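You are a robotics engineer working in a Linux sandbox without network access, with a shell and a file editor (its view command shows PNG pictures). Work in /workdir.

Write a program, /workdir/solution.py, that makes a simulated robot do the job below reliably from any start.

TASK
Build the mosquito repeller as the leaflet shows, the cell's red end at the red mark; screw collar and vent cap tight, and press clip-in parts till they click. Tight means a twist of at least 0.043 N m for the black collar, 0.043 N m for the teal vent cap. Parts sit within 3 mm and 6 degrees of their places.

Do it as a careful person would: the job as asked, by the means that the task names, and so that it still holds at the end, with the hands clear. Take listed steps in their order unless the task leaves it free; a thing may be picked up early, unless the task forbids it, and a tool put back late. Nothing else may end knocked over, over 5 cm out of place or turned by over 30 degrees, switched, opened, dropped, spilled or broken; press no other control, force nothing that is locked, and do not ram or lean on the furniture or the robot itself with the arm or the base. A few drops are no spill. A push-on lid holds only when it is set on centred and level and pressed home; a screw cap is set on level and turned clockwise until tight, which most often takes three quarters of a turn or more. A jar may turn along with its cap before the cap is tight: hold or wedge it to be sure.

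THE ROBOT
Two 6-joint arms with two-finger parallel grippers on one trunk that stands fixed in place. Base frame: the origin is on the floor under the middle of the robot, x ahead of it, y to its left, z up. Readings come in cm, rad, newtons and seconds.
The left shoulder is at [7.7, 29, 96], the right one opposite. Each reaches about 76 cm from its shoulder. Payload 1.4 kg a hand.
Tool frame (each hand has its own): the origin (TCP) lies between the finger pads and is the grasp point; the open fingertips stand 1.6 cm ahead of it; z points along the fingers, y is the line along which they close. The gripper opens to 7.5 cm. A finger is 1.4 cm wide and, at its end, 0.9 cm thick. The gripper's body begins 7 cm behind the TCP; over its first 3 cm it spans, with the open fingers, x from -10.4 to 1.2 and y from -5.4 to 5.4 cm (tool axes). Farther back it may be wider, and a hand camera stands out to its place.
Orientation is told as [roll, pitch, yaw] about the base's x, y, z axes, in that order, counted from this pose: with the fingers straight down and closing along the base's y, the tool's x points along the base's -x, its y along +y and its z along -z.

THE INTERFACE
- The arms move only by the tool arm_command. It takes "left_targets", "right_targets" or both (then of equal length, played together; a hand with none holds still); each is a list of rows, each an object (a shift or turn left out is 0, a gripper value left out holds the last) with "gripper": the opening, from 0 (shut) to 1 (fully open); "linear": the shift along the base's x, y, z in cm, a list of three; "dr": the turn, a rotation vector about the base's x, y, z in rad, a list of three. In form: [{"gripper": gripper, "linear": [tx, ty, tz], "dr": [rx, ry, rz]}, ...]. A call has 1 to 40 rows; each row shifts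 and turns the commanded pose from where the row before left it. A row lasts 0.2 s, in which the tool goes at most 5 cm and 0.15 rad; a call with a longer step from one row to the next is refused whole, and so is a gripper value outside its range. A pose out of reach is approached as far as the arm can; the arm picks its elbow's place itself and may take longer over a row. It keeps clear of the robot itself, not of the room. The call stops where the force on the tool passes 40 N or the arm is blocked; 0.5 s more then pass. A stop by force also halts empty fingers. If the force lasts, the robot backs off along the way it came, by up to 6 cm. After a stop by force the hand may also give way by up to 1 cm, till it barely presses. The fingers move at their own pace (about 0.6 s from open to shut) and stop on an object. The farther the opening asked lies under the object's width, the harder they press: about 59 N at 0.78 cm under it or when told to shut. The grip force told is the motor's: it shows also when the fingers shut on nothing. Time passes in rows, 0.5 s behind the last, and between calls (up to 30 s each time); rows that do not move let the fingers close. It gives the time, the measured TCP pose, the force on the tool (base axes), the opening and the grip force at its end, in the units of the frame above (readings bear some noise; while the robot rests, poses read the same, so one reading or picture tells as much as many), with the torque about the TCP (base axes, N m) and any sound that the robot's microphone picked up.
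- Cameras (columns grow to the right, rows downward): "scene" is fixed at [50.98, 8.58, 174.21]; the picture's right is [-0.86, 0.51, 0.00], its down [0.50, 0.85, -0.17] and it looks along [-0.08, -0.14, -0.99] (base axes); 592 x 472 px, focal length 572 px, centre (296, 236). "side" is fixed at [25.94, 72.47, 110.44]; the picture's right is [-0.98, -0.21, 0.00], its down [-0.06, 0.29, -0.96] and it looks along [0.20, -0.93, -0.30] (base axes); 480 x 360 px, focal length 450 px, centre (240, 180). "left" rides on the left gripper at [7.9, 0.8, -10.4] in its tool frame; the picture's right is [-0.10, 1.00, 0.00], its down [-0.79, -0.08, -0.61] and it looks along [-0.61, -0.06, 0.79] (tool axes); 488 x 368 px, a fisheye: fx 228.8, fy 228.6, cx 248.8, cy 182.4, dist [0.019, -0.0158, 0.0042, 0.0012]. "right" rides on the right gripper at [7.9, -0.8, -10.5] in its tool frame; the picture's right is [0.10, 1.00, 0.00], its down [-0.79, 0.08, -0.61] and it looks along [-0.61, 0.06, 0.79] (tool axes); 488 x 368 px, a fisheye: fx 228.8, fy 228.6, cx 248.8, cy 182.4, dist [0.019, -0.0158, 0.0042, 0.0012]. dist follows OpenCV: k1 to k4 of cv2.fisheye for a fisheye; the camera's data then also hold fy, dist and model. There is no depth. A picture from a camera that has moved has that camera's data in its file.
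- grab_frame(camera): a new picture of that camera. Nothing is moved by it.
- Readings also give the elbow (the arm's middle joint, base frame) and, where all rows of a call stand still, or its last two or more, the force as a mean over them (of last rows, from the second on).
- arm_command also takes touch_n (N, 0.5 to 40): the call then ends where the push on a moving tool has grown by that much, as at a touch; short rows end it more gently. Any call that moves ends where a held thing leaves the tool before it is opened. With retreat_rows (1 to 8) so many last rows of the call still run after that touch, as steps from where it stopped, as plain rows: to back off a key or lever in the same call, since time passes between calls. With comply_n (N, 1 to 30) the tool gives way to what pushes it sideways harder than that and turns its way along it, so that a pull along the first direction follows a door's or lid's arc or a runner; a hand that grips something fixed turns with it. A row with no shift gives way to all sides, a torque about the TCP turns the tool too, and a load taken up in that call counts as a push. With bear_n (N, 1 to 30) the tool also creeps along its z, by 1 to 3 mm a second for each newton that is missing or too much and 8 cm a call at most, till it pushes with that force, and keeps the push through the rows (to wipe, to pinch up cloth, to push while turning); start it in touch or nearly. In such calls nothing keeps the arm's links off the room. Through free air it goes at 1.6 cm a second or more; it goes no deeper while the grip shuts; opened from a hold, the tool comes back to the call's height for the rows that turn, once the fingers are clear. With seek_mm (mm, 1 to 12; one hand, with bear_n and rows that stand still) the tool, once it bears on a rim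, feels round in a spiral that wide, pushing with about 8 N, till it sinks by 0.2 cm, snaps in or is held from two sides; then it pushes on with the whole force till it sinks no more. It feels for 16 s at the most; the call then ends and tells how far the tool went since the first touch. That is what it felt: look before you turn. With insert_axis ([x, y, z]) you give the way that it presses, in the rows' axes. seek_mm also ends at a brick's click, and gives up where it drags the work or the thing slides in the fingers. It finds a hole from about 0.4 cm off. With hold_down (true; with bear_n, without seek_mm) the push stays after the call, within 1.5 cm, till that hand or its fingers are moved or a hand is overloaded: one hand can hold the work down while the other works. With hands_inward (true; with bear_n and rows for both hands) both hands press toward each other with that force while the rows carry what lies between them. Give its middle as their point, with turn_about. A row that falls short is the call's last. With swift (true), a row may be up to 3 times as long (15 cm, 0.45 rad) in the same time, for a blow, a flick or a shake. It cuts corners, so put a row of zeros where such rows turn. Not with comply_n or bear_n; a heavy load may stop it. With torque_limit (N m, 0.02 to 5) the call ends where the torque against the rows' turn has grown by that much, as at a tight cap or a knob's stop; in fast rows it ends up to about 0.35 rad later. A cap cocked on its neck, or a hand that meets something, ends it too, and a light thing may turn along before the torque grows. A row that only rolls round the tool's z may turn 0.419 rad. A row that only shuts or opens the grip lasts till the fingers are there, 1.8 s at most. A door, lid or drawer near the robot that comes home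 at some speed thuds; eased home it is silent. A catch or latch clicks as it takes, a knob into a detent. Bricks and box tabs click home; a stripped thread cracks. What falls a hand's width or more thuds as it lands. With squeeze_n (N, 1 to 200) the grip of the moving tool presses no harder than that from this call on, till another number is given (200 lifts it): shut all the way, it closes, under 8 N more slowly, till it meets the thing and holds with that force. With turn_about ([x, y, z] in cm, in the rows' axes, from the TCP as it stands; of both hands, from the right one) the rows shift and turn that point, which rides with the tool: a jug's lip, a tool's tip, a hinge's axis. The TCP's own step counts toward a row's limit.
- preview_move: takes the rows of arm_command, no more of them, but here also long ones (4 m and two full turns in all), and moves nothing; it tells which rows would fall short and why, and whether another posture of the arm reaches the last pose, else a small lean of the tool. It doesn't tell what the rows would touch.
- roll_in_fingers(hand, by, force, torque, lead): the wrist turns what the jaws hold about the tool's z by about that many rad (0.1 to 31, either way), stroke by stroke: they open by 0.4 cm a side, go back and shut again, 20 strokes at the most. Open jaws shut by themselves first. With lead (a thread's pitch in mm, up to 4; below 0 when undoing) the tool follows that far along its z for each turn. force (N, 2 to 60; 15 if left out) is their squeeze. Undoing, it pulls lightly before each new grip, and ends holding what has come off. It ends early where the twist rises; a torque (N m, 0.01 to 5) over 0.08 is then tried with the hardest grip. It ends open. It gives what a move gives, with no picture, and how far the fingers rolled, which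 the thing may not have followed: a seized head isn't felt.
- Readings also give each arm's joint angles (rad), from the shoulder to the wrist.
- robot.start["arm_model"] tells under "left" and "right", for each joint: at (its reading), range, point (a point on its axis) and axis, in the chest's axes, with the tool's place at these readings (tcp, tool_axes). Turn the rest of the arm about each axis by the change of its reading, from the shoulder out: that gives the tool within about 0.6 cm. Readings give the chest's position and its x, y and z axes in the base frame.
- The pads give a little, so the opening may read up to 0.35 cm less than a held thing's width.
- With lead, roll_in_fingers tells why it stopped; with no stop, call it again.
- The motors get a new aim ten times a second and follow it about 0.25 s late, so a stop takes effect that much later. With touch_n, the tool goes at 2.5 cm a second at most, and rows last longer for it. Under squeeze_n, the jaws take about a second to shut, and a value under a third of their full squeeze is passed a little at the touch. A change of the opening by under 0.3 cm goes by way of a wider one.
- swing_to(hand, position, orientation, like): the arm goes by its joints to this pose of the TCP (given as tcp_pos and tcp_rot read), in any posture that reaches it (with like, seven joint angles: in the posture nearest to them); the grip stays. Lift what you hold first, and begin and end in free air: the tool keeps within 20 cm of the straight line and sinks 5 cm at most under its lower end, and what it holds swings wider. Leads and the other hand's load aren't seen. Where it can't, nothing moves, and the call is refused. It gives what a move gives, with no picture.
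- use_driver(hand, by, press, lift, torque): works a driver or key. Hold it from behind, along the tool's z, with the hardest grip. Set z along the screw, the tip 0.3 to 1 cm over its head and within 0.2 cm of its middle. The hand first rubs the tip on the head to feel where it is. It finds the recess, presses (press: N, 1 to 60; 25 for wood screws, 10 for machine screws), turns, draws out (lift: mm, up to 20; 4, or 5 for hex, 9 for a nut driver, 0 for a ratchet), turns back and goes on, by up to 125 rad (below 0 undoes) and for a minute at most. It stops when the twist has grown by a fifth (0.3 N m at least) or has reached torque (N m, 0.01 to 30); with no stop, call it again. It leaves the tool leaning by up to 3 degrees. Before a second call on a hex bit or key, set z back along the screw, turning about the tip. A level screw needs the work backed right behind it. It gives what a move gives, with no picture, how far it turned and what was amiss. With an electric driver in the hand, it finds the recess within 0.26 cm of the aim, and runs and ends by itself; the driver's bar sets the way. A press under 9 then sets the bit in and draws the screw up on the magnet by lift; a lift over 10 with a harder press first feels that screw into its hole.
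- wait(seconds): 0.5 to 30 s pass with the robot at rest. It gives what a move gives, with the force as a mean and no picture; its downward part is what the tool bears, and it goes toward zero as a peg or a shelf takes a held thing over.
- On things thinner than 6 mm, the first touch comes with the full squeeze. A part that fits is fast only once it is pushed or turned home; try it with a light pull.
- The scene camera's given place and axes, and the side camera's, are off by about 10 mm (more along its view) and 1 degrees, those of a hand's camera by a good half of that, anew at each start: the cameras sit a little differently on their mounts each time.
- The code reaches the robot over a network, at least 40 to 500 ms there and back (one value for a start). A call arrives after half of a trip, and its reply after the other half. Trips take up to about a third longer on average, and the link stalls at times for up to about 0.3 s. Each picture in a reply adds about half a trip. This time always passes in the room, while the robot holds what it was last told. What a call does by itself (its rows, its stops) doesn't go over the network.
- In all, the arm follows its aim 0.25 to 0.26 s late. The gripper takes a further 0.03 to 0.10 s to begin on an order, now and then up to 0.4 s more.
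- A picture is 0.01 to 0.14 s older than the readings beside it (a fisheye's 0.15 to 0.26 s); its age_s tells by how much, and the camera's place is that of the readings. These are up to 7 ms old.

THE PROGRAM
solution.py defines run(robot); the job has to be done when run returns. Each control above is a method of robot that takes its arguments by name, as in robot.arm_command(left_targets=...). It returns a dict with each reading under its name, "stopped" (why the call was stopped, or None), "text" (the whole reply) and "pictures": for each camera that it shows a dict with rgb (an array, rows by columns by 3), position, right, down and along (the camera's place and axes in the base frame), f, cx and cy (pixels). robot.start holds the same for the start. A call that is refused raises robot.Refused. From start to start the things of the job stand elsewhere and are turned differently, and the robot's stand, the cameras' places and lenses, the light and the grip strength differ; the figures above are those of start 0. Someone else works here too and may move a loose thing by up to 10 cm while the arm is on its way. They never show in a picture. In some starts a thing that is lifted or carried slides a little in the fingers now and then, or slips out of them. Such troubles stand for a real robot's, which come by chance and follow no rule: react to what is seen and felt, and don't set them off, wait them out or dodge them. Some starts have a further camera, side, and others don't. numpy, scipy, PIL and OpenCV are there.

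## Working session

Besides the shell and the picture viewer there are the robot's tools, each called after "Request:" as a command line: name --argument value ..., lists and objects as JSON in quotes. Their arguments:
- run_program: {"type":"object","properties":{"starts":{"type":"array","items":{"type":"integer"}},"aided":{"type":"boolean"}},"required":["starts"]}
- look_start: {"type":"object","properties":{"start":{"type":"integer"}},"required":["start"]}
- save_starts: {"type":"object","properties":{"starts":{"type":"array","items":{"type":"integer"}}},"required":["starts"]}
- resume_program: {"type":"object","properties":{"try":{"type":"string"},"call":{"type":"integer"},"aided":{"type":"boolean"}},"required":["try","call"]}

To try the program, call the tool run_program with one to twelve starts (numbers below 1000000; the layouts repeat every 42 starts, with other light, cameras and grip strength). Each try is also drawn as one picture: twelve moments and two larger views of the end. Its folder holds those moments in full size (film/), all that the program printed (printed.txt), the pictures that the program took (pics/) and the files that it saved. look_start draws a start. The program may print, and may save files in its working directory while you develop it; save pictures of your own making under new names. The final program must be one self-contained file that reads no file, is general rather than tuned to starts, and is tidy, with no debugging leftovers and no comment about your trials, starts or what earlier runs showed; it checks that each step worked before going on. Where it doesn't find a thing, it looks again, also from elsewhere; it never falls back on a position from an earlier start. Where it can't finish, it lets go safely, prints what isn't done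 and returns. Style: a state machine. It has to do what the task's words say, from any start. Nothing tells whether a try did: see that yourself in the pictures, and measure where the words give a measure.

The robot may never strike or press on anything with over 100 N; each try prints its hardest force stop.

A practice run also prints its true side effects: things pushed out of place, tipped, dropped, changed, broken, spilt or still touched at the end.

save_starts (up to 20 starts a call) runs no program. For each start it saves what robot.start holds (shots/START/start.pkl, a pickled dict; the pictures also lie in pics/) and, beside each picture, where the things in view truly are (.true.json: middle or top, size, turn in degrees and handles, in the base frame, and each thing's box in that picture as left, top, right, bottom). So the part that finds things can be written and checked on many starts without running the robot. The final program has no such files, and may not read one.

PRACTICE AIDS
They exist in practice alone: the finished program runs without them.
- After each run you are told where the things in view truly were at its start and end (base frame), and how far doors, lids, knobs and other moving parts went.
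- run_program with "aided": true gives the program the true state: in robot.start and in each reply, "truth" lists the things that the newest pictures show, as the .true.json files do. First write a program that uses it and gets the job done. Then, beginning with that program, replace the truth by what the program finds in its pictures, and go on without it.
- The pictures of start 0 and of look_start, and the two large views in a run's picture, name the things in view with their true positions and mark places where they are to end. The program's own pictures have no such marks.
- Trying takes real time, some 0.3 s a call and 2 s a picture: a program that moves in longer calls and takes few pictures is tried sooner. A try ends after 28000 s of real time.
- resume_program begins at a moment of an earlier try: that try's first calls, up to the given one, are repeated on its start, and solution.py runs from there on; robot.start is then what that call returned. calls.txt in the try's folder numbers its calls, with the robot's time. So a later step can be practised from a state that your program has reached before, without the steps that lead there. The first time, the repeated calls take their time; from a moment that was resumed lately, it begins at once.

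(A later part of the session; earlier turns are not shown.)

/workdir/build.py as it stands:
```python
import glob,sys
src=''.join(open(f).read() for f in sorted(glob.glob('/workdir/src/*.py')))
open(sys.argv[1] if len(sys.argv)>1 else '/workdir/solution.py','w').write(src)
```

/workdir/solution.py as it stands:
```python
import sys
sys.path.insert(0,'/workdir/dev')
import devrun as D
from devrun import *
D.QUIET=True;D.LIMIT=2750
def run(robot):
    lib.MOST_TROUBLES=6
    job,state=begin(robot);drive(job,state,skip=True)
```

```bash
cd /workdir && cat src/g_parts.py src/i_plan.py
```

```text
# ---------------------------------------------------------------- the parts

UPRIGHT, PROPPED, LYING, INVERTED = about(1, [0, 1.16, QUARTER, np.pi])
ROUND_RESTS = (UPRIGHT, LYING, INVERTED)
PLUG_RESTS = (*ROUND_RESTS, PROPPED)
BOX_RESTS = (*ROUND_RESTS, about(0, QUARTER))
BOX_STOPS = (UPRIGHT, LYING, about(0, QUARTER))
LOOSE, CLIP, SCREW = range(3)


@dataclass
class Part:
    title: str
    rests: tuple                # the attitudes in which it can lie on a flat surface, the usual one first
    stops: tuple = ROUND_RESTS[:2]      # those in which it may be set down on its way
    turns: int = 0              # in how many turns about its z it fits; 0 for any
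    hollow: tuple = None        # the middle of its hollow in the pad, and how deep it sits there
    widths: tuple = ()          # between the fingers, closing along its y and its x; one if it is round
    band: tuple = ()            # where along its z it can be gripped: from, best, to
    carrier: str = None         # the part that it is fitted to
    seat: np.ndarray = None     # its pose in the carrier's frame when it is home
    ledges: tuple = ()          # the heights above home at which it can catch on a rim, the highest first
    play: tuple = (0.05, 0.05)  # how far off it can be, along the carrier's x and y, and still go in
    throat: float = 0.3         # how far below such a rim it must get to be surely in
    spare: float = 0.0          # how far above home the fingers may have to let go
    fixing: int = LOOSE
    thread: float = 0.0         # how far it turns from the start of its thread until it is tight
    straddle: float = 0.0       # how far the fingertips open to press on its top


PARTS = {
    "foot": Part("heater foot", (UPRIGHT,), turns=1),
    "shell": Part("heater shell", BOX_RESTS, BOX_STOPS, turns=2, widths=(5.0, 5.6), band=(1.0, 4.8, 6.7),
                  carrier="foot", seat=pose(t=(SOCKET_X, 0, FOOT_TOP)), ledges=(2.1, 0.78), fixing=CLIP, straddle=5.8),
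    "cap": Part("vent cap", ROUND_RESTS, widths=(4.88,), band=(0.1, 1.2, 2.3),
                carrier="shell", seat=pose(t=(0, 0, SHELL_TOP)), ledges=(0.57,), fixing=SCREW, thread=3 * np.pi),
    "cover": Part("cell cover", (*BOX_RESTS, about(1, 0.45)), (UPRIGHT, about(0, 1.4), about(1, 0.85)), turns=2,
                  hollow=(-5.5, -11, 0.55), widths=(np.inf, 2.7), band=(0.55, 1.25, 1.9),
                  carrier="foot", seat=pose(t=(BAY_X, 0, FOOT_TOP - 0.55)), ledges=(0.55,), fixing=CLIP),
    "refill": Part("refill", BOX_RESTS, BOX_STOPS, turns=2, widths=(3.0, 3.6), band=(0.5, 2.8, 3.9),
                   carrier="foot", seat=pose(t=(SOCKET_X, 0, 2.0)), ledges=(1.2,)),
    "cell": Part("heater cell", (LYING, UPRIGHT, INVERTED), (LYING,), hollow=(6, -11, 0.2), widths=(1.8,), band=(0, 3.2, 6.4),
                 carrier="foot", seat=pose(about(0, -QUARTER), (BAY_X, -3.2, 2.4)), ledges=(0.9,), play=(0.3, 0.055), spare=0.4),
    "ring": Part("heating ring", (UPRIGHT, about(0, 0.3), LYING, INVERTED), turns=2, hollow=(0, 1.8, 0.42),
                 widths=(2.84,), band=(0.45, 1.6, 2.2),
                 carrier="shell", seat=pose(t=(0, 0, 6.41)), ledges=(1.66, 0.42), fixing=CLIP, straddle=1.1),
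    "collar": Part("collar", ROUND_RESTS, widths=(2.58,), band=(0.1, 1.2, 2.15),
                   carrier="refill", seat=pose(t=(0, 0, 4.28)), ledges=(1.92, 1.12), fixing=SCREW, thread=4 * np.pi),
    "button": Part("button cap", PLUG_RESTS, hollow=(-7.5, 1.8, 0.6), widths=(1.72,), band=(0.62, 1.1, 1.6),
                   carrier="foot", seat=pose(t=(LAMP_X, -2, FOOT_TOP - 0.62)), ledges=(0.62,), fixing=CLIP),
    "lens": Part("lamp lens", PLUG_RESTS, hollow=(-7.5, -4.5, 0.6), widths=(1.22,), band=(0.62, 1.1, 1.6),
                 carrier="foot", seat=pose(t=(LAMP_X, 2, FOOT_TOP - 0.62)), ledges=(0.62,), fixing=CLIP),
    "holder": Part("wick holder", PLUG_RESTS, hollow=(-7.5, 9.8, 0.6), widths=(1.66,), band=(0.6, 1.0, 1.4),
                   carrier="refill", seat=pose(t=(0, 0, 4.8)), ledges=(0.6,), fixing=CLIP),
    "wick": Part("wick", (UPRIGHT, LYING), (LYING,), hollow=(7.2, -4.5, 1.2), widths=(0.7,), band=(0, 7.4, 8.5),
                 carrier="refill", seat=pose(t=(0, 0, 0.4)), ledges=(6.1,), play=(0.1, 0.1), throat=0.6),
}
STEPS = ("cell", "cover", "lens", "button", "refill", "holder", "collar", "wick", "shell", "ring", "cap")
HOLLOWS = np.array([np.add(PARTS[name].hollow[:2], offset) for name, offsets in (
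    ("cover", np.outer([-3.9, 3.9], EY[:2])), ("cell", np.outer([-2.7, -1, 1, 2.7], EX[:2])), ("ring", np.outer([-1, 1], EY[:2])),
    ("button", [0]), ("lens", [0]), ("holder", [0]), ("wick", [0])) for offset in offsets])


# ---------------------------------------------------------------- planning grips

FINGERTIP = 1.6
SHELL_CORNERS = np.arctan2([2.8, 2.8, -2.8, -2.8], [2.5, -2.5, 2.5, -2.5])     # yaws at which the fingertips stand on them
DRAWN_IN = 0.08         # how far the shutting fingers draw a part in
SLACK = np.pi / 18      # a part that is let go at this tilt falls onto its base


def between_fingers(tools, points):
    """For each tool pose: which points lie in front of the fingers' faces."""
    x, _, z = np.moveaxis((points - tools[..., None, :3, 3]) @ tools[..., :3, :3], -1, 0)
    return (z < FINGERTIP - 0.1) & (z > -1.5) & (x < 0.55) & (x > finger_side(z)[0] + 0.15)


def strain(reach):
    """The price for working this close to a joint's limit; the arm's true shape is known only roughly."""
    return 3 * np.maximum(0.3 - reach, 0) + 20 * np.maximum(0.15 - reach, 0)


def tried_before(hand, tools, shunned):
    """The price for tool poses that are like grips (hand and tool pose) which have failed."""
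    return sum(1.5 * (np.abs(tools - tool)[..., :3, :3].max((-1, -2)) < 0.45) for other, tool in shunned if other is hand)


def squared_up(name, T):
    """A round part's pose, turned about its own axis so that its y is level."""
    x, y, _ = (EZ + 0.015 * EX) @ T[:3, :3]
    return T if PARTS[name].turns else T @ pose(about(2, np.arctan2(y, x)))


def aligned(name, T, like):
    """A round part's pose, turned about its own axis to be like another."""
    return T if PARTS[name].turns else pose(turn_onto(like[:3, 2], T[:3, 2]) @ like[:3, :3], T[:3, 3])


def gripped(name, T):
    """Where the shutting fingers put a part that had pose T in the tool frame."""
    R, by_ends = T[:3, :3], abs(T[1, 2]) > 0.8
    centre = SHAPES[name].middle if by_ends else PARTS[name].band[1] * EZ
    if by_ends or len(PARTS[name].widths) > 1:
        across = R[:, np.abs(R[1]).argmax()]
        R = turn_onto(across, np.sign(across[1]) * EY) @ R
    else:
        R = turn_onto(R[:, 2], unit(R[:, 2] * [1, 0, 1])) @ R
    return pose(R, apply(T, centre) * [1, 0, 1] - R @ centre - DRAWN_IN * EZ)


def like_turns(name):
    """The turns about its own axis that leave a part as it was."""
    return pose(about(2, YAWS[::len(YAWS) // PARTS[name].turns] if PARTS[name].turns else YAWS))


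def seat_poses(name, carrier):
    return carrier.T @ PARTS[name].seat @ like_turns(name)


@dataclass
class Leg:
    """One grip by one hand, which takes a part to one of some equivalent poses."""
    hand: Hand
    grip: np.ndarray
    width: float
    goals: np.ndarray
    final: bool
    cost: float


class Planner:
    """Finds the cheapest way from where a part lies to its seat, setting it down three times at the most.

    Costs are kept for each hand, direction of closing and kind of grip (tilt, depth and offset).
    A bold planner also tries grips off the middle and close to other things.
    """

    def __init__(self, name, bench, bold=False):
        self.name, self.part, self.shape, self.bench, self.bold = name, PARTS[name], SHAPES[name], bench, bold
        self.relief, part = bench.relief(name), self.part
        tilts, depths, offsets = (g.ravel() for g in np.meshgrid(
            np.arange(-18, 18) * np.pi / 18 if not bold else np.arange(-36, 36) * np.pi / 36,
            [-0.15, 0.05, 0.25, 0.45, 0.8, 1.5], [0, -0.3, 0.3] if bold else [0]))
        R = about(1, tilts) @ DOWN
        kinds = pose(R, part.band[1] * EZ + R[..., 2] * (depths - FINGERTIP)[:, None] + R[..., 0] * offsets[:, None])
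        flank = np.outer(np.linspace(part.band[0], part.band[2], 40), EZ)
        contact = between_fingers(kinds, flank).mean(1) * (part.band[2] - part.band[0])
        contact = np.minimum(contact, 5 * np.maximum(depths, 0) + 2 * np.cos(tilts) ** 2)
        firm = contact > 0.28
        self.weakness = 0.5 / np.minimum(contact[firm], 1.6) + np.abs(offsets[firm])
        closings = YAWS if len(part.widths) == 1 else np.arange(4) * QUARTER
        self.widths = np.resize(part.widths, len(closings))
        self.grips = pose(about(2, closings))[:, None] @ kinds[firm]
        traits = np.c_[tilts, depths, offsets][firm]
        apart = [np.abs(wrap(traits[:, None] + [turn, 0, 0] - traits)).sum(2) for turn in (-SLACK, SLACK)]
        self.beside = [np.where(d.min(1) < 0.01, d.argmin(1), np.arange(len(d))) for d in apart]

    def room(self, T, width, gap, tight=False):
        return np.concatenate([self.relief.close_room(batch, width, min(Arm.OPEN, width + gap), tight)
                               for batch in np.array_split(T, 1 + len(T) // 2000)])

    def costs(self, poses, lift, kinds=True, narrow=False, upright=2):
        """For part poses: the cost of each grip with each hand; infinite where it can't be done."""
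        tool_z, tool_y = (np.einsum("pi,aki->pak", poses[:, 2, :3], self.grips[..., :3, k]) for k in (2, 1))
        high = (poses @ [0, 0, self.part.band[1], 1])[:, 2, None, None] > TABLE + 4
        likely = (np.abs(tool_y) < (0.75 if narrow else 0.3)) & (-tool_z > np.where(high, 0.1, 0.45)) & kinds
        cost = np.full((len(self.bench.hands), *likely.shape), np.inf, np.float32)
        for width in set(self.widths) - {np.inf}:
            at = np.nonzero(likely & (self.widths == width)[:, None])
            T = poses[at[0]] @ self.grips[at[1:]]
            reach = np.array([np.minimum(hand.cal.solve(T)[1], hand.cal.solve(shifted(T, lift * EZ))[1])
                              for hand in self.bench.hands])
            price, open_ = np.full(len(T), np.inf), reach.max(0) > 0.05
            for gap, tight, extra in ((1.6, False, 0), (0.7, False, 0.5), (0.5, True, 1.5))[:1 + narrow + (narrow and self.bold)]:
                room = self.room(T[open_], width, gap, tight)
                price[open_] = np.where(room > 0.03, extra + 3 * np.maximum(0.3 - room, 0), np.inf)
                open_ &= np.isinf(price)
            price += upright * np.arccos(np.minimum(-tool_z[at], 1)) ** 2 + 4 * tool_y[at] ** 2
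            for k in range(len(cost)):
                cost[(k, *at)] = np.where(reach[k] > 0.05, price + strain(reach[k]), np.inf)
        return cost

    def stops(self, rests, *wishes):
        """Poses in which the part can be set down on a flat, free spot, some near given points, and a price for each."""
        pad = self.bench.pad.T[:3, 3]
        spots = (pad * [1, 1, 0] + table_grid((-10, -21), (8, 24), 1.0)).reshape(-1, 3)
        levels = self.relief.height(spots, self.relief.exact)
        around = self.relief.height(spots[:, None] + max(4, 1.4 * self.shape.radius) * about(2, YAWS)[..., 0], self.relief.coarse)
        crowd = (around - levels[:, None]).clip(0, 4).mean(1) + 99 * (levels > TABLE + PAD_TOP + 0.1)
        wishes = [(np.clip(pad[0], 33, 38), 0.3 * pad[1]), pad[:2] - [3, 5], *(point[:2] for point in wishes)]
        found = []
        for rest in rests:
            outline = self.shape.edges[::1 + len(self.shape.edges) // 60, :3]
            low = (outline @ rest[2]) < (outline @ rest[2]).min() + 0.4
            for yaw in YAWS if abs(rest[2, 2]) < 0.99 else YAWS[:8] if self.part.turns else [0]:
                poses = laid(self.shape, np.tile(about(2, yaw) @ rest, (len(spots), 1, 1)), spots, levels)
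                X = outline @ poses[0, :3, :3].T + poses[:, None, :3, 3]
                free = self.relief.height(X, self.relief.coarse).max(1) < levels + 0.1
                free &= (over(self.bench.pad, X[:, low], 1.0) | (levels < TABLE + 0.1)[:, None]).all(1)
                free[free] = norm(X[free][:, low, None, :2] - pad[:2] - HOLLOWS, axis=3).min((1, 2), initial=9) > 1.3
                for wish in wishes:
                    price = norm(spots[:, :2] - wish, axis=1) + 4 * crowd + 99 * ~free
                    k = price.argmin()
                    if price[k] < 99:
                        found.append((squared_up(self.name, poses[k]), 0.2 * crowd[k] + 0.5 * (rest is not rests[0])))
                        free &= norm(spots - spots[k], axis=1) > 3
        return np.array([T for T, _ in found]).reshape(-1, 4, 4), np.array([price for _, price in found])

    def any_turn(self, cost):
        """Costs where the part may be given any of its like turns."""
        if self.part.turns:
            return np.minimum(cost, np.roll(cost, len(self.widths) // 2, -2))
        return np.broadcast_to(cost.min(-2, keepdims=True), cost.shape)

    def homes(self, seats):
        """The cost of each grip at the seat. A screwed part needs room for strokes."""
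        X = apply(seats[0], self.shape.skin[:, :3])
        lift = (self.relief.height(X, self.relief.exact) - X[:, 2]).max() + 1.5
        home = self.costs(shifted(seats[:1], self.part.spare * EZ), lift, narrow=True, upright=12)[:, 0]
        if self.part.fixing == SCREW:
            home = np.max([np.roll(home, k, 1) for k in range(4)], 0)
        return 2 * self.any_turn(home)

    def first_leg(self, shunned=()):
        """The next grip on the way to the seat, or None."""
        start = squared_up(self.name, self.bench.things[self.name].T)
        seats = seat_poses(self.name, self.bench.things[self.part.carrier])
        pick, home = self.costs(start[None], 3.0, narrow=True)[:, 0] + self.weakness, self.homes(seats)
        for costs, hand in zip(pick, self.bench.hands):
            costs += tried_before(hand, start @ self.grips, shunned)
        options = [(pick + home, seats, True)]
        stops, here, there = (), start[:3, 3], seats[0, :3, 3]
        if (pick + home).min() > 4.5 and np.isfinite(pick).any():
            stops, prices = self.stops(self.part.stops, here, there, (here + there) / 2)
        if len(stops):
            useful = np.isfinite(pick).any((0, 1)) | np.isfinite(home).any((0, 1)) | (self.weakness < 1)
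            take = self.any_turn(self.costs(stops, 3.0, useful | useful[self.beside].any(0)))
            put = np.minimum(take, np.minimum(*(take[..., k] for k in self.beside)) + 0.7)
            onward = (take + (home + self.weakness)[:, None]).min((0, 2, 3)) + prices + 3
            for _ in range(2):
                later = (put + onward[:, None, None]).min(1) + self.weakness
                onward = np.minimum(onward, (take + later[:, None]).min((0, 2, 3)) + prices + 4)
            k = ((pick[:, None] + put).min((0, 2, 3)) + onward).argmin()
            options.append((pick + put[:, k] + onward[k], stops[k] @ like_turns(self.name), False))
        cost, goals, final = min(options, key=lambda option: option[0].min())
        if not np.isfinite(cost).any():
            return None
        h, a, k = np.unravel_index(cost.argmin(), cost.shape)
        return Leg(self.bench.hands[h], self.grips[a, k], self.widths[a], goals, final, cost.min())


def freeing_leg(name, bench, shunned=()):
    """Any pinch that gets a part out of a tight place, or None. It has no goal of its own."""
    T, shape, relief = squared_up(name, bench.things[name].T), SHAPES[name], bench.relief(name)
    X = apply(T, np.vstack([shape.skin[::1 + len(shape.skin) // 400, :3], shape.edges[shape.edges[:, 15] < SIDE, :3]]))
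    tilts, depths, offsets = (g.ravel() for g in np.meshgrid(
        np.arange(-3, 6) * np.pi / 18, np.arange(-0.35, 0.36, 0.07) * np.ptp(X[:, 2]), np.arange(-0.6, 0.61, 0.2) * shape.radius))
    legs = []
    for axis, side, lean in product(T[:3, :3].T, (-1, 1), (0, -0.2, 0.2)):
        if abs(axis[2]) > 0.72:
            continue
        frame = about(2, np.arctan2(-side * axis[0], side * axis[1])) @ about(0, lean)
        R, y = frame @ about(1, tilts) @ DOWN, X @ frame[:, 1]
        tools = pose(R, X.mean(0) + np.c_[offsets, 0 * offsets, -depths] @ frame.T - FINGERTIP * R[..., 2])
        faced, shallower = (between_fingers(shifted(tools, rise * frame[:, 2]), X) for rise in (0, 0.2))
        low, high, inner_low, inner_high = (sign * np.where(mask, sign * y, -999).max(1) for mask in (faced, shallower) for sign in (-1, 1))
        contacts = [faced & (np.abs(y - end[:, None]) < 0.08) for end in (low, high)]
        near, far = (mask @ X / np.maximum(mask.sum(1), 1)[:, None] for mask in contacts)
        skew, widths = angle_between(unit(far - near), frame[:, 1]), high - low
        firm = (skew < 0.5) & (inner_high - inner_low > np.maximum(widths - 0.15, 0.5)) & (widths < Arm.OPEN - 0.6)
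        if not firm.any():
            continue
        tools = shifted(tools, np.outer((low + high) / 2 - tools[:, :3, 3] @ frame[:, 1], frame[:, 1]))[firm]
        least, most = widths[firm].min(), widths[firm].max()
        cost = (2 * tilts ** 2 + 2 * skew + np.abs(offsets) / shape.radius + 2 / (1 + np.minimum(*(mask.sum(1) for mask in contacts))))[firm]
        cost += 3 * abs(lean) + 99 * (relief.close_room(tools, least, most + 0.5, tight=True) < 0.03)
        cost += 1.5 * (relief.close_room(tools, least, most + 1.0) < 0.1)
        for hand in bench.hands:
            reach = np.minimum(hand.cal.solve(tools)[1], hand.cal.solve(shifted(tools, 3 * EZ))[1])
            total = cost + strain(reach) + 99 * (reach < 0.05) + tried_before(hand, tools, shunned)
            k = total.argmin()
            legs.append(Leg(hand, inverse(T) @ tools[k], widths[firm][k], None, False, total[k]))
    return min((leg for leg in legs if leg.cost < 99), key=lambda leg: leg.cost, default=None)


def better_place(bench):
    """A grip on the foot's socket and a shift that slide the foot to where the left hand works at ease, or None."""
    foot, hand, relief = bench.things["foot"], bench.hands[0], bench.relief("foot")

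    def distance(shifts):
        marks = apply(foot.T, [(SOCKET_X, 0, 0), (0, 0, 0), (BAY_X - 2, 0, 0)])
        return norm((marks + shifts[:, None] - hand.chain.base)[..., :2], axis=2).max(1)

    shifts = (table_grid((-14, -4), (0, 16), 1.0) * [1, 1, 0]).reshape(-1, 3)
    rim = apply(foot.T, foot.shape.edges[::3, :3])
    ends, pad = rim + shifts[:, None], bench.pad.T[:3, 3]
    swept = rim + (shifts[:, None] * np.linspace(0.1, 1, 16)[:, None])[:, :, None]
    cost = np.maximum(distance(shifts) - 38, 0) + 0.2 * norm(shifts, axis=1)
    cost += 3 * (relief.height(swept[:, 4:], relief.coarse) > TABLE + 0.1).any((1, 2))
    cost += 99 * ((relief.height(swept, relief.fine) > TABLE + 0.1).any((1, 2))
                  | (ends[..., 0].min(1) < pad[0] - 15) | (ends[..., 1].mean(1) > pad[1] + 40))
    shift = shifts[cost.argmin()]
    if cost.min() > 99 or distance(np.zeros((1, 3)))[0] < max(43, distance(shift[None])[0] + 2):
        return None
    closings, tilts = (g.ravel() for g in np.meshgrid(np.arange(4), np.arange(-3, 5) * np.pi / 18))
    R = about(2, closings * QUARTER) @ about(1, tilts) @ DOWN
    tips = [SOCKET_X, 0, FOOT_TOP + 0.15] + np.outer(0.6 * np.abs(np.sin(tilts)), EZ)
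    tools, widths = foot.T @ pose(R, tips - FINGERTIP * R[..., 2]), np.where(closings % 2, 4.88, 4.26)
    reach = np.min([hand.cal.solve(shifted(tools, d))[1] for d in (0 * EZ, 3 * EZ, shift)], 0)
    room = np.min([relief.close_room(shifted(tools, share * shift), 4.2, 6.6) for share in (0, 0.5, 1)], 0)
    cost = 2 * tilts ** 2 + strain(reach) + 99 * ((reach < 0.05) | (room < 0))
    k = cost.argmin()
    return Leg(hand, inverse(foot.T) @ tools[k], widths[k], shifted(foot.T, shift), False, cost[k]) if cost[k] < 99 else None


def pressing_leg(name, bench, by_sides):
    """The hand and its pose for pressing on a fitted part's top with the fingertips, or for gripping the shell; or None."""
    thing, relief = bench.things[name], bench.relief(*[name] * by_sides)
    if by_sides:
        yaws, top, width = [-QUARTER, QUARTER], SHELL_TOP - 1.8, PARTS[name].widths[1]
    elif name == "shell":
        yaws, top, width = SHELL_CORNERS, SHELL_TOP, PARTS[name].straddle
    else:
        yaws, top, width = YAWS, thing.shape.corners[:, 2].max(), PARTS[name].straddle
    yaws, tilts = (g.ravel() for g in np.meshgrid(yaws, np.arange(-2, 4) * np.pi / 18))
    R = about(2, yaws) @ about(1, tilts) @ DOWN
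    grips = pose(R, top * EZ - FINGERTIP * R[..., 2])
    tools = shifted(thing.T @ grips, 0.3 * EZ)
    cost = 8 * tilts ** 2 + 99 * (relief.close_room(tools, width, width, tight=True) < -0.1)
    cost += 2 * (relief.wide_room(shifted(tools, EZ), width) < 0.3)
    legs = []
    for hand in bench.hands:
        reach = np.minimum(hand.cal.solve(tools)[1], hand.cal.solve(shifted(tools, 3 * EZ))[1])
        total = cost + strain(reach) + 99 * (reach < 0.05)
        legs.append(Leg(hand, grips[total.argmin()], width, None, False, total.min()))
    return min((leg for leg in legs if leg.cost < 99), key=lambda leg: leg.cost, default=None)


def crowding(name, bench, places):
    """The other loose parts that are close to some places of a part, the most hindering first."""
    radius, loose = SHAPES[name].radius, [thing for thing in bench.scene if thing.name in set(STEPS) - {name} and not thing.base]
    gaps = {thing: min(norm((thing.middle - place)[:2]) for place in places) - radius - thing.shape.radius for thing in loose}
    return [thing.name for thing in sorted(loose, key=lambda thing: gaps[thing] - 0.5 * thing.middle[2]) if gaps[thing] < 2]


def likeliest_hole(misses, play):
    """Where a hole most likely is, given the offsets at which a part has caught on its rim and its play each way."""
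    grid = table_grid((-0.4, -0.4), (0.4, 0.4), 0.02)[..., :2]
    odds = (1 + (norm(grid, axis=-1) / 0.12) ** 2) ** -2.5
    for miss in misses:
        odds *= 1 - 0.92 * np.exp(-0.5 * norm((grid - miss[:2]) / play, axis=-1) ** 4)
    return np.r_[grid.reshape(-1, 2)[cv2.GaussianBlur(odds, (0, 0), 2).argmax()], 0]
```

```bash
cd /workdir && cat src/j_bench.py src/f_hand.py
```

```text
# ---------------------------------------------------------------- what is where

LYING_STILL = spread(0.15, 0.15, 0.005, 0.001, 0.001, 0.03)
SNUG = spread(0.02, 0.02, 0.005, 0.001, 0.001, 0.03)
SURVEY = {"right": [((-2, -8), 0), ((-1, -20), -0.6), ((-2, -2), 0.5), ((1, -16), 0.4)],
          "left": [((-2, 8), 0), ((-3, 26), 0.3), ((-2, 2), -0.4), ((1, 22), -0.7)]}
SIDES = (((-0.6, 0.45), (0.6, 0.7)), ((1.3, 0.45), (-1.3, 0.8)), ((0, 0.9), (0, 0.2)))      # bearing and slant of views


class Bench:
    """The things on the table, as the hands' cameras have seen them. The pad fixes the frame."""

    def __init__(self, robot):
        self.sounds = []
        self.hands = [Hand(robot, name, self.sounds) for name in ("left", "right")]
        self.things, self.lost, self.views = {"trunk": Thing("trunk", np.eye(4))}, {}, []
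        views = [hand.view_of(robot.start["pictures"][hand.name]) for hand in self.hands]
        self.place_pad(views + [View(robot.start["pictures"]["scene"])])
        self.lost, self.sought = {name: None for name in PARTS}, set()

    def place_pad(self, views):
        grid = table_grid((25, -35), (65, 20), 1)
        maps = [pad_evidence(view, shifted(np.tile(view.T, (grid.size // 3, 1, 1)), -grid.reshape(-1, 3)), 1.6) for view in views]
        total = sum(cv2.dilate(m.reshape(grid.shape[:2]), np.ones((5, 5))) for m in maps)
        self.pad = self.things["pad"] = Thing("pad", pose(t=grid.reshape(-1, 3)[cv2.GaussianBlur(total, (0, 0), 1.5).argmax()]))
        self.things["leaflet"] = Thing("leaflet", pose(about(1, -0.94), (LEAFLET_X, 9.5, 0)), base=self.pad)

    @property
    def scene(self):
        return list(self.things.values())

    def relief(self, *without):
        """The heights to keep above; where a lost part may be, that is its own height."""
        things, blanket = [thing for thing in self.scene if thing.name not in without], 0
        for name, place in self.lost.items():
            height = np.ptp(SHAPES[name].corners[:, 2]) + PAD_TOP
            if place is None:
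                blanket = max(blanket, min(height, 9))
            else:
                radius = SHAPES[name].radius + 2 if name in self.sought else 13
                things.append(Thing("area", pose(t=(*place[:2], TABLE)), shape=Shape(WOOD, 9).drum(radius, 0, height)))
        return Relief(things, blanket)

    def use(self, hand):
        """Gets the other hand out of the way."""
        for other in self.hands:
            if other is not hand:
                other.park(self.relief())

    def place(self, found):
        """Notes where a part is; what is fitted to it goes along."""
        self.lost.pop(found.name, None)
        self.sought.discard(found.name)
        for thing in self.scene:
            if thing.base and thing.base.name == found.name:
                thing.base = found
        self.things[found.name] = found

    def lose(self, name):
        self.lost[name] = self.things.pop(name).middle

    def look(self, hand, name=None):
        """Takes a picture and fits the camera, the held part and the things in view to it.

        Returns the view; the named part gets a rating of how well it was seen.
        """
        view = hand.snap()
        view.beside_pad = view.without([self.pad], 15).free
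        if hand.held:
            hand.check_grip(view, self.scene)
            view = view.without([Thing(hand.held.name, view.T @ inverse(hand.mount) @ hand.held.T)], 5)
        expected, prior, scene = view.T, view.cov, self.scene
        near = [thing for thing in scene if thing.name in PARTS and norm(thing.middle - view.eye) < 32
                and view.shows(view.project(apply(thing.T, thing.shape.corners))).mean() > 0.2]
        located = hand.locate(view, [self.pad, *near], scene)
        if name in self.things:
            target = self.things[name].base or self.things[name]
            target.cov = target.cov + spread(0.3, 0.3, 0, 0, 0, 0.05) * (0.01 if target.snug else 1)
            group = [thing for thing in scene if target in (thing, thing.base)]
            start = nudged(target.T, best_nudge(view, group, scene, target.T[:3, 3], target.cov))
            adjust([view], group, [target], scene, FINE[1:], [start])
        if located:
            loose = [thing for thing in scene if thing.name in PARTS and not thing.base and any(thing in (t, t.base) for t in near)]
            for thing in loose:
                thing.cov = SNUG if thing.snug else LYING_STILL if thing.level else thing.cov + spread(*[0.1] * 3, *[0.02] * 3)
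            start, view.T = view.T, expected
            adjust([view], [self.pad, *near], [view, *loose], scene, (3, 2, 2), [start])
            hand.cal.learn(view.sensitivity, prior, gap(view.T, expected), view.cov + spread(*[0.02] * 3, *[0.001] * 3))
            self.things["trunk"].T = pose(t=hand.cal.x[15:18] * [1, 1, 0])
            self.views = [*self.views[-11:], view]
            self.balance(hand, view)
        if name in self.things:
            self.things[name].rating = rating(self.things[name], [view], scene)
        return view

    def measure(self, name, views):
        """A fitted part as the views show it, and how far its highest end stands above its place."""
        home, scene = self.things[name], self.scene
        pivot = lever(home.T[:3, 3] - home.middle)
        cov = pivot @ spread(0.04, 0.04, 0.3, 0.05, 0.05, 0.01) @ pivot.T
        fits = [Thing(name, home.T, cov) for _ in range(2)]
        for seen, step in zip(fits, (np.zeros(6), best_nudge(views[-1], [home], scene, home.T[:3, 3], cov))):
            adjust(views, [seen], [seen], scene, FINE[2:], [nudged(home.T, step)])
            seen.rating = rating(seen, views, scene)
        best = fits[1] if fits[1].rating > fits[0].rating + 0.15 else fits[0]
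        ends = np.outer(home.shape.corners[:, 2], EZ)
        return best, (apply(best.T, ends) - apply(home.T, ends))[:, 2].max()

    def check_around(self, view, point, needed=None):
        """Gives up the places of loose parts near a point that the view does not confirm."""
        strays = {needed} if needed and self.things[needed].rating < FOUND and not self.things[needed].base else set()
        for thing in self.scene if view in self.views else ():
            if thing.name in PARTS and not thing.base and norm(thing.middle[:2] - point[:2]) < 20:
                shown = view.skin(thing, self.scene)[2].sum()
                if shown > max(40, 0.4 * view.skin(thing, [], masked=False)[2].sum()) and rating(thing, [view], self.scene) < 0.1:
                    strays.add(thing.name)
        for name in strays:
            self.lose(name)
        if strays:
            self.views = [view]
            raise Trouble("no longer in its place: " + ", ".join(PARTS[name].title for name in strays))

    def balance(self, hand, view):
        """Takes the pad's colour as the camera's grey."""
        uv = view.skin(self.pad, self.scene)[0]
        if len(uv) > 300 and len(hand.whites) < 6:
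            hand.whites.append(np.median(view.sample(uv), 0))
            hand.white[:], view.beside_pad = np.median(hand.whites, 0), view.without([self.pad], 15).free
            for old in self.views:
                old.maps.pop("colours", None)

    def look_at(self, hand, point, distance, name=None, **where):
        relief = self.relief()
        T, cost = hand.vantage(point, distance, relief, **where)
        if cost < 100:
            self.use(hand)
            hand.travel(T, relief)
            self.look(hand, name)

    def nearest_hand(self, point):
        return min(self.hands, key=lambda hand: norm(point - hand.chain.base) + 15 * bool(hand.held))

    def search(self, name, grid):
        """Looks for a part in the recent views and keeps it if it is found."""
        found, known, foot = [], self.things.get(name), self.things.get("foot")
        for platform in (self.pad, foot) if self.views else ():
            if platform is self.pad or foot and name != "foot" and over(foot, grid, -1).any() and not (found and found[0].rating > SURE):
                found = sorted(found + Search(name, self.views, self.scene, platform).run(grid, known), key=lambda thing: -thing.rating)
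        if found and found[0].rating > FOUND:
            rivals = [thing.rating for thing in found if name != "wick" and thing.T[:3, 2] @ found[0].T[:3, 2] < 0.95]
            found[0].lead = found[0].rating - max(rivals, default=0)
            self.place(found[0])
        elif name in self.things:
            self.lose(name)
        elif found and (found[0].rating > 0.15 or self.lost[name] is None):
            self.lost[name] = found[0].middle
        return found[0] if found else None

    def survey(self, turn=0.0):
        """Looks over the whole table and searches it for the parts that are lost."""
        self.views, centre, doubtful = [], self.pad.T[:3, 3], "foot" in self.lost
        for hand in reversed(self.hands):
            for offset, bearing in SURVEY[hand.name]:
                self.look_at(hand, centre + [*offset, 0], 33, bearing=bearing + turn)
        for name in [name for name in PARTS if name in self.lost]:
            self.search(name, table_grid(centre[:2] - [16, 34], centre[:2] + [13, 42], 0.4))
        if doubtful and "foot" in self.things and self.things["foot"].rating < SURE:
            self.inspect("foot", self.things["foot"].middle, 4, 25, turn)

    def look_around(self, point, distance, turn=0.0, name=None, sides=SIDES[0]):
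        """Looks at a place from two sides."""
        hand = self.nearest_hand(point)
        for bearing, slant in sides:
            self.look_at(hand, point, distance, name, bearing=bearing + wrap(turn, 1.5), slant=slant)

    def inspect(self, name, point, reach, distance, turn=0.0):
        """Searches a place for a part with fresh views, and goes closer and further round while its pose is in doubt."""
        self.views = []
        for sides in SIDES:
            self.look_around(point, distance, turn, sides=sides)
            found = self.search(name, table_grid(point[:2] - reach, point[:2] + reach, 0.3))
            if not found or found.rating < 0.1 or found.rating > SURE and found.lead > 0.2:
                break
            point, reach, distance = found.middle, 2, 14 + found.shape.radius

    def find_lost(self, turn, needed):
        """Looks for lost parts around where they were, and for those that are needed now all over the table."""
        for name, place in list(self.lost.items()):
            if place is not None and (name in needed or name not in self.sought):
                self.inspect(name, place, 13, 27, turn)
                if name in self.lost:
                    self.sought.add(name)
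        if set(needed) & set(self.lost):
            self.survey(wrap(turn + 0.3, 1.2))


# ---------------------------------------------------------------- a hand with its camera

FINGER_OUTLINE = np.array([(-5.638, 0.261, -4.361), (-1.791, 0.013, 0.064), (-0.542, 0.036, 1.6), (0.547, 0.036, 1.6),
                           (0.547, 0.312, 1.6), (0.634, 0.744, -1.195), (0.749, 2.163, -4.886), (0.769, 2.31, -5.54)])
FINGER_OUTWARD = [-EY, -EY, EZ - EY, EZ, EY, EY, EY]
BODY_ROW = 262
DETOURS = ((-1, 0, 0.5), (-1, 0.5, 0.5), (-1, 1, 0), (0, -1, 1), (1, -1.6, 0.6))    # shoulder, elbow, wrist: up or outwards
ROUGH, FINE = (12, 9, 7, 5, 4, 3, 2, 2), (6, 4, 3, 2, 2)


def finger_outlines(opening):
    return [((FINGER_OUTLINE + [0, opening / 2, 0]) * [1, side, 1], np.array([1, side, 1])) for side in (-1, 1)]


def pad_evidence(view, cameras, margin):
    """How well the pad's rim, bluer inside than out, fits these camera poses (in the pad's frame)."""
    blue = np.log((view.image[..., 2] + 5) / (view.image[..., 0] + 5))
    rim = np.array([(s, t)[::k] for s in (-1, 1) for t in np.linspace(-0.92, 0.92, 12) for k in (-1, 1)])
    outward = np.trunc(rim)
    facing = ((cameras[:, None, :2, 3] - rim * PAD_HALF) * outward).sum(2) > 0
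    uv = []
    for d, z in ((-margin, PAD_TOP), (margin, np.where(facing, 0, PAD_TOP)[..., None])):
        X = np.c_[rim * PAD_HALF + d * outward, [0] * len(rim)] + z * EZ
        uv.append(view.pixels((X - cameras[:, None, :3, 3]) @ cameras[:, :3, :3]))
    contrast = np.clip(view.sample(uv[0], blue) - view.sample(uv[1], blue) - 0.3, -0.3, 0.6)
    return (contrast * view.shows(uv[0]) * view.shows(uv[1])).sum(1)


def likely_cameras(view, pad):
    """Camera poses from which the pad looks as it does, by a search that narrows step by step."""
    rng, root = np.random.default_rng(0), np.linalg.cholesky(view.cov)
    best = np.zeros((1, 6))
    for scale, margin in ((1.3, 1.6), (0.6, 1.1), (0.35, 0.7), (0.2, 0.45), (0.1, 0.3), (0.05, 0.25)):
        tries = np.vstack([best, best[rng.integers(len(best), size=2000)] + scale * rng.normal(size=(2000, 6))])
        d = tries @ root.T
        cameras = pose(Rotation.from_rotvec(d[:, 3:]).as_matrix() @ view.T[:3, :3], view.eye + d[:, :3])
        order = np.argsort(0.05 * (tries ** 2).sum(1) - pad_evidence(view, inverse(pad.T) @ cameras, margin))
        best = tries[order[:30]]
    return cameras[order[:30:6]]


def table_grid(low, high, step):
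    x, y = np.meshgrid(*(np.arange(a, b + 1e-6, step) for a, b in zip(low, high)), indexing="ij")
    return np.stack([x, y, TABLE + 0 * x], -1)


class Hand(Arm):
    """An arm that knows where its camera is and finds its way over the table."""

    def __init__(self, robot, name, sounds):
        super().__init__(robot, name, sounds)
        self.held, self.taken, self.touch, self.knocked = None, None, None, False
        self.span, self.opening = 0.0, self.OPEN
        self.white, self.whites = np.ones(3), []
        picture = robot.start["pictures"][name]
        self.mount = inverse(self.chain.forward(self.u)) @ View(picture).T
        self.fit_mount(picture)

    def fit_mount(self, picture):
        """Finds the camera's true place on the hand from the outline of the fingers."""
        shape = Shape(BLACK, 0.25)
        for outline, mirror in finger_outlines(self.width):
            for a, b, outward in zip(outline, outline[1:], FINGER_OUTWARD):
                facing = unit(self.mount[:3, 3] - a)
                shape.line(a, b, facing, facing, outward * mirror, DARK)
        fingers, told, best = Thing("fingers", np.eye(4), shape=shape), View(picture, self.mount), 0
        told.free[BODY_ROW:] = 0
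        for shift in product((-0.7, 0, 0.7), repeat=3):
            view = told.moved(shifted(told.T, shift), spread(*[0.6] * 3, *[0.005] * 3))
            matched = adjust([view], [fingers], [view], [], ROUGH)["fingers"][0]
            if matched > best:
                best, self.mount = matched, view.T

    def view_of(self, picture):
        view = View(picture, self.mount)
        for outline, _ in finger_outlines(self.width):
            polygon = np.rint(view.project(outline)).astype(np.int32)
            polygon = np.vstack([polygon, [(polygon[-1, 0], 368), (polygon[0, 0], 368)]])
            cv2.polylines(cv2.fillPoly(view.free, [polygon], 0), [polygon], True, 0, 5)
        view.free[BODY_ROW:, 60:-60] = 0
        view.T, view.white = self.tool @ self.mount, self.white
        view.sensitivity = self.cal.sensitivity(self.u, view.eye - self.cal.x[15:18])
        view.cov = view.sensitivity @ self.cal.P @ view.sensitivity.T + spread(*[0.01] * 3, *[0.0005] * 3)
        return view

    def snap(self):
        """A view taken with the arm at rest."""
        self.read(self.robot.wait(seconds=0.5))
        return self.view_of(self.robot.grab_frame(camera=self.name)["pictures"][self.name])

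    def locate(self, view, landmarks, scene):
        """Fits the view to the pad and other landmarks; False if they don't look as expected."""
        expected = view.T

        def fit(start):
            trial = view.moved(expected)
            return *sum(adjust([trial], landmarks, [trial], scene, FINE, [start]).values()), trial

        searched = nudged(expected, -best_nudge(view, landmarks, scene, view.eye, view.cov + spread(*[0.15] * 3, 0, 0, 0)))
        fits = [fit(expected), fit(searched)]
        if all(matched < 0.45 * seen for matched, seen, _ in fits) or np.trace(view.cov[3:, 3:]) > 0.02 ** 2:
            fits += map(fit, likely_cameras(view, landmarks[0]))
        matched, seen, best = max(fits, key=lambda f: f[0] - 0.3 * f[1])
        change = gap(best.T, expected)
        if matched < max(12, 0.35 * seen) or change @ np.linalg.solve(view.cov, change) > 60:
            return False
        view.T = best.T
        return True

    def take(self, name, T):
        """Notes a part between the fingers, at pose T in the tool frame."""
        self.held, self.taken, self.touch, self.knocked, self.span = Thing(name, T), T, None, False, self.width

    @property
    def emptied(self):
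        return self.width < 0.75 * self.span - 0.1

    def check_grip(self, view, scene):
        """Fits the held part to a view, in the tool frame.

        A small part's size is a poor cue to its distance; a point at which it has touched something is a good one.
        """
        if self.emptied:
            raise Trouble(f"the {PARTS[self.held.name].title} has slipped out of the fingers")
        name, radius, own = self.held.name, self.held.shape.radius, view.moved(self.mount)
        scene = [Thing(thing.name, inverse(self.tool) @ thing.T) for thing in scene if thing.base or thing.name == "foot"]

        def fit(start, touch=None, search=False):
            anchor, depth = (EZ, min(0.12, 0.05 * radius ** 2)) if touch is None else (touch, 0.01)
            ray, pivot = unit(anchor - own.eye), lever(start[:3, 3] - anchor)
            cov = spread(0.01, 0.04, 0.01, 0.002, 0.06 if radius < 1.5 or self.knocked else 0.012, 0.002)
            cov[3:, 3:] += np.outer(start[:3, 2], start[:3, 2]) * (0.06 if name == "ring" else 0) ** 2
            for direction, sigma in ((cross(ray, EY), 0.1 + 0.04 * radius * search), (ray, depth)):
                cov[:3, :3] += sigma ** 2 * np.outer(direction, direction)
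            trial = Thing(name, start, pivot @ cov @ pivot.T)
            starts = [nudged(start, best_nudge(own, [trial], scene, start[:3, 3], trial.cov))] if search else []
            adjust([own], [trial], [trial], scene, FINE[search:], starts)
            trial.rating = rating(trial, [own], scene)
            return trial

        plain, searched = (fit(self.taken, self.touch, search) for search in (False, True))
        self.held = searched if searched.rating > plain.rating + 0.05 else plain
        if self.held.rating < SURE:
            swings = (0, -QUARTER, QUARTER, np.pi) if radius < 3 and self.held.rating < 0.5 else (0,)
            slid = max((fit(self.slid_pose(own, swing)) for swing in swings), key=lambda trial: trial.rating)
            if slid.rating > max(self.held.rating + 0.2, FOUND):
                self.held, self.taken, self.touch = slid, slid.T, None

    def slid_pose(self, own, swing):
        """The held part's pose if it has slid down between the fingers, or swung in them by about this much."""
        down, search = unit(-self.tool[2, :3] * [1, 0, 1]), Search(self.held.name, [own], [])
        middle, R = apply(self.taken, self.held.shape.middle), about(1, swing)
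        start = pose(R, middle - R @ middle) @ self.taken

        def poses(p):
            R = about(1, p[:, 2])
            return pose(R, EZ - R @ EZ + np.outer(p[:, 0], down) + np.outer(p[:, 1], cross(down, EY))) @ start

        sigma = np.array([0.25 * self.held.shape.radius, 0.04, 0.2])
        return search.climb(poses, np.zeros((12, 3)), sigma, [(12, 25, 1), (6, 25, 1), (3, 25, 1), (2, 25, 1)])[0][1]

    def touched(self, point, rise):
        """A touch has shown that a point of the held part stands this much higher than it seemed to the camera."""
        ray = point - self.mount[:3, 3]
        shift = ray * rise / (self.tool[2, :3] @ ray)
        self.taken = self.held.T = shifted(self.held.T, shift)
        self.touch = point + shift

    @property
    def load_points(self):
        if not self.held:
            return ()
        shape = self.held.shape
        return apply(self.held.T, np.vstack([shape.corners, shape.skin[::1 + len(shape.skin) // 150, :3]]))

    def line_to(self, T, start=None, step=1.5):
        """Joint waypoints along a straight line."""
        start = self.tool if start is None else start
        d = gap(T, start)
        n = int(max(norm(d[:3]) / step, norm(d[3:]) / 0.08)) + 1
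        return [self.cal.joints_for(nudged(start, d * k / n)) for k in range(1, n + 1)]

    def clear_above(self, T, relief, opening):
        """The lowest pose straight above T from which the hand can travel."""
        poses = shifted(np.tile(T, (29, 1, 1)), np.outer(np.arange(29) / 2, EZ))
        poses = poses[:max(1, np.argmin(np.r_[self.cal.solve(poses)[1] > 0.01, False]))]
        return poses[np.argmax(np.r_[relief.wide_room(poses[:-1], opening, self.load_points) > 1.2, True])]

    def slide(self, T, step=1.0, **options):
        self.follow(self.line_to(T, step=step), **options)

    def travel(self, T, relief, opening=None):
        """Goes up, over everything on the way, and straight down to T."""
        opening = self.opening if opening is None else opening
        widest = self.width if self.held else max(opening, self.width)
        leave, arrive = self.clear_above(self.tool, relief, self.width), self.clear_above(T, relief, widest)
        a, b = self.cal.joints_for(leave), self.cal.joints_for(arrive)
        least = min(1.0, *relief.wide_room(np.array([leave, arrive]), widest, self.load_points)) - 0.3
        s, ways = np.linspace(0, 1, 61)[:, None], []
        share, (error_a, error_b) = np.clip(s * 1.4 - 0.2, 0, 1), (self.cal.terms(u) @ self.cal.x for u in (a, b))
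        for size, detour in product(np.arange(0, 0.7, 0.06), DETOURS):
            arch = np.minimum(1, 5 * np.minimum(s, 1 - s)) * size * np.array([0, *detour, 0, 0])
            path = np.clip(a + (b - a) * share + arch, self.chain.low, self.chain.high)
            tools = shifted(self.chain.forward(path + error_a + (error_b - error_a) * share), self.cal.x[15:18])
            ways.append((relief.wide_room(tools, widest, self.load_points).min(), path))
            if ways[-1][0] > least:
                break
        room, path = max(ways, key=lambda way: way[0])
        if room < min(least, 0) - 0.5:
            raise Trouble(f"there is no free way for the {self.name} hand")
        length = np.r_[0, np.cumsum(np.abs(np.diff(path, axis=0) / [0.08, 0.08, 0.1, 0.1, 0.1, 0.13]).max(1) + 1e-6)]
        marks = length[-1] * (1 - (1 - np.linspace(0, 1, int(1.3 * length[-1]) + 2)[1:]) ** 1.3)
        path = np.array([np.interp(marks, length, column) for column in path.T]).T
        if norm(gap(leave, self.tool)) > 0.1:
            self.slide(leave, 1.5)
        self.opening = opening
        descent = self.line_to(T, arrive, 1.0) if norm(gap(T, arrive)) > 0.1 else []
        if not self.held and least < 0.5 and abs(opening - self.width) > 0.3 and len(path) > 2:
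            self.follow(path[:len(path) // 3])
            path = path[len(path) // 3:]
        self.follow([*path, *[b] * bool(descent), *descent], None if self.held else opening)

    def vantage(self, point, distance, relief, bearing=0.0, slant=0.45):
        """A tool pose from which the camera sees the point well, from about this side."""
        away = point - self.chain.base
        bearings, slants, distances = (g.ravel() for g in np.meshgrid(
            np.arange(-1.6, 1.61, 0.2), np.arange(0.15, 1.2, 0.1), distance * np.array([1, 1.15, 1.35, 1.6, 2])))
        turn = about(2, np.arctan2(away[1], away[0]) + bearings)
        ahead = np.arctan2(-self.mount[0, 2], self.mount[2, 2])
        R = turn @ about(1, ahead - slants - 0.3) @ DOWN
        eye = point - distances[:, None] * (turn @ about(1, -slants) @ -EZ)
        T = pose(R, eye - R @ self.mount[:3, 3])
        cost = np.abs(bearings - bearing) + 2 * np.abs(slants - slant) + 3 * (distances / distance - 1)
        for shares, top in ((np.linspace(0.2, 0.4, 4), relief.exact), (np.linspace(0.45, 1, 12), relief.coarse)):
            sight = point + (eye - point)[:, None] * shares[:, None]
            cost += 5 * (relief.height(sight, top) > sight[..., 2]).any(1)
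        cost += 100 * ((self.cal.solve(T)[1] < 0.06) | (relief.wide_room(T, self.OPEN, self.load_points) < 1.3))
        return T[cost.argmin()], cost.min()

    def park(self, relief):
        u = np.array([0.55 * np.sign(self.chain.base[1]), 0.15, 0.15, -0.3, 0, 0])
        if np.abs(u - self.u).max() > 0.1:
            self.travel(self.cal.true_pose(u), relief)

    def open_to(self, opening):
        self.held, self.opening = None, min(opening, self.OPEN)
        self.grip(self.opening)
```

```bash
cd /workdir && python3 build.py /tmp/sol_test.py && export OMP_NUM_THREADS=1; S="job.in_the_way=None;job.cleared=set();job.failed_plans=0"; ls runs/045_start877/ck*.pkl | sed 's/.*ck//;s/.pkl//' | tr '\n' ' ' | cut -c1-900; echo; time N=6 python3 dev/smoke.py 045_start877 294 plan "$S"
```

```text
0000 0026 0048 0055 0068 0077 0084 0097 0100 0107 0112 0120 0130 0134 0135 0139 0143 0146 0152 0159 0169 0177 0184 0197 0200 0205 0209 0211 0214 0221 0232 0241 0247 0261 0265 0275 0278 0281 0294 0307 0310 0317 0330 0333 0340 0353 0356 0375 0389 0392 0399 0401 0420 0432 0435 0442 0454 0464 0470 0481 0490 0497 0510 0513 0522 0526 0531 0534 0540 0547 0561 0564 0575 0580 0581 0585 0587 0590 0597 0610 0620 0627 0637 0640 0653 0657 0664 0668 0712 0715 0722 0729 0742 0746 0751 0755 0760 0764 0769 0773 0778 0782 0787 0791 0796 0800 0801 0803 0816 0822 0835 0848 0854 0866 0869 0875 0888 0901 0907 0919 0922 0928 0941 0950 0956 0968 0971 0977 0990 0999 1005 1018 1021 1029 1033 1036 1040 1041 1045 1053 1057 1065 1070 1074 1082 1086 1091 1094 1102 1109 1120 1123 1131 1135 1148 1152 1154 1157 1164 1177 1186 1192 1206 1209 1214 1218 1224 1226 1229 1235 1246 1250 1257 1261 

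PLAN #294
PICK #294 button left final tilt=10 4.20
  #298 look l NOLOC [0.0 0.0 0.0 0.0 0.0 0.0] button 0.62 [-2.4 -14.1 -0.0 -0.0 -0.0 -1.4]
  #306 look l NOLOC [0.0 0.0 0.0 0.0 0.0 0.0] button -0.08 [-6.6 10.9 -0.0 -0.0 0.0 -0.4]
APPROACH #313
  #317 look l NOLOC [0.0 0.0 0.0 0.0 0.0 0.0] foot -0.64 [-8.6 1.6 -0.0 -0.0 -0.0 1.1] held -0.63 [-0.7 0.1 0.3 -0.0 -2.5 0.0]
no longer in its place: heater foot
RECOVER #317
LOCATE #319
  #323 look r NOLOC [0.0 0.0 0.0 0.0 0.0 0.0]
  #326 look r NOLOC [0.0 0.0 0.0 0.0 0.0 0.0]
  search foot None 
  #329 look r NOLOC [0.0 0.0 0.0 0.0 0.0 0.0]
  #332 look r NOLOC [0.0 0.0 0.0 0.0 0.0 0.0]
  #335 look r NOLOC [0.0 0.0 0.0 0.0 0.0 0.0]
  #338 look r NOLOC [0.0 0.0 0.0 0.0 0.0 0.0]
  #342 look l NOLOC [0.0 0.0 0.0 0.0 0.0 0.0] held -0.63 [0.0 0.0 0.0 0.0 0.0 0.0]
  #345 look l NOLOC [0.0 0.0 0.0 0.0 0.0 0.0] held -0.63 [0.0 0.0 0.0 0.0 0.0 0.0]
  #348 look l NOLOC [0.0 0.0 0.0 0.0 0.0 0.0] held -0.63 [0.0 0.0 0.0 0.0 0.0 0.0]
  #351 look l NOLOC [0.0 0.0 0.0 0.0 0.0 0.0] held -0.63 [0.0 0.0 0.0 0.0 0.0 0.0]
  search foot None 
the heater foot is nowhere to be seen
RECOVER #351
LOCATE #353
real	0m24.399s
user	0m23.991s
sys	0m0.293s
```

```bash
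cd /workdir && export OMP_NUM_THREADS=1; python3 dev/sm.py 045 847 877 | cut -c1-260; grep -n "PRESS_HOME\|CHECK\|RELEASE" runs/045_start847/log.txt | tail -22 | cut -c1-120; ls runs/045_start847/ck*.pkl | sed 's/.*ck//;s/.pkl//' | tr '\n' ' ' | cut -c500-1200
```

```text
== 847 L7
?lens | cell#33: rs lF R | cover#108: rs lF +snap R | lens#166: rs40 lF P +snap R | button#235: lF P C~ P +snap R | refill#295: lF R | holder#341: lF C~ P +snap R | collar#397: rs lF C~ screw R | wick#547: rF40 C C~ C^ C*2 C^ R <wick is not home yet> ?wick*3 <
== 877 L37
?button slide_foot | cell#55: rs lF C~ C^ R | cover#159: rs lF P +snap R | lens#221: rs lF +snap R | button#294: lF <fingers missed button cap> lF <fingers missed button cap> lF <fingers missed button cap> lfree32 <fingers missed button cap> ?button <button ca
5:RELEASE #92 [0.8 -1.9 3.4] r1.1/1.1 err [1.2 -0.4 0.3] t89 2.30 -0.04 z1.4-3.9 t89 y0
10:RELEASE #156 [0.6 -0.4 0.7] r1.1/1.2 err [-0.2 -1.1 -0.2] t1 2.20 -0.04 z1.9-3.8 t0 y0
15:RELEASE #226 [0.2 0.4 0.3] r1.1/1.1 err [0.9 -0.7 0.1] t3 5.74 2.00 z1.8-3.4 t2 y20
22:RELEASE #285 [-1.1 -0.4 -1.8] r1.0/1.2 err [-0.1 0.2 -2.0] t0 5.77 -2.00 z1.8-3.4 t0 y120
24:RELEASE #326 [-0.1 -0.9 -0.7] r1.2/0.7 err [-0.3 -0.2 -1.6] t0 -3.60 -0.14 z2.0-7.5 t2 y-180
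31:RELEASE #386 [0.2 -0.4 0.0] r0.9/1.1 err [0.6 -0.7 0.2] t1 -3.60 -0.14 z6.8-8.2 t1 y-73
38:RELEASE #531 [-0.7 -0.3 -1.1] r1.0/0.9 err [1.0 0.0 -1.2] t1 -3.70 -0.04 z6.3-8.6 t1 y-57
50:RELEASE #657 [0.4 1.1 -0.2] r0.5/0.8 err [0.9 -0.9 -0.8] t0 -3.50 -0.04 z2.4-10.9 t3 y-158
75:RELEASE #776 [-0.1 -0.1 -1.5] r1.2/1.0 err [-0.3 -0.5 -1.3] t1 -3.60 -0.04 z2.4-9.8 t0 y-180
79:RELEASE #840 [0.8 -1.5 1.5] r1.0/0.7 err [0.8 -1.0 1.8] t2 -3.60 -0.04 z8.8-11.0 t1 y-180
80:PRESS_HOME #843
88:RELEASE #921 [-0.9 1.3 1.2] r1.0/1.0 err [-0.5 -1.2 -0.4] t0 -3.70 -0.04 z9.3-11.8 t1 y28
89:PRESS_HOME #924
90:PRESS_HOME #940
91:PRESS_HOME #952
92:PRESS_HOME #965
93:PRESS_HOME #978
94:PRESS_HOME #995
95:PRESS_HOME #1008
96:PRESS_HOME #1020
 0694 0696 0708 0710 0716 0718 0724 0726 0733 0745 0748 0756 0760 0770 0774 0776 0779 0797 0808 0812 0819 0823 0834 0838 0840 0843 0855 0862 0876 0879 0885 0889 0921 0924 0940 0952 0965 0978 0995 1008 1020 1032 1039 
```

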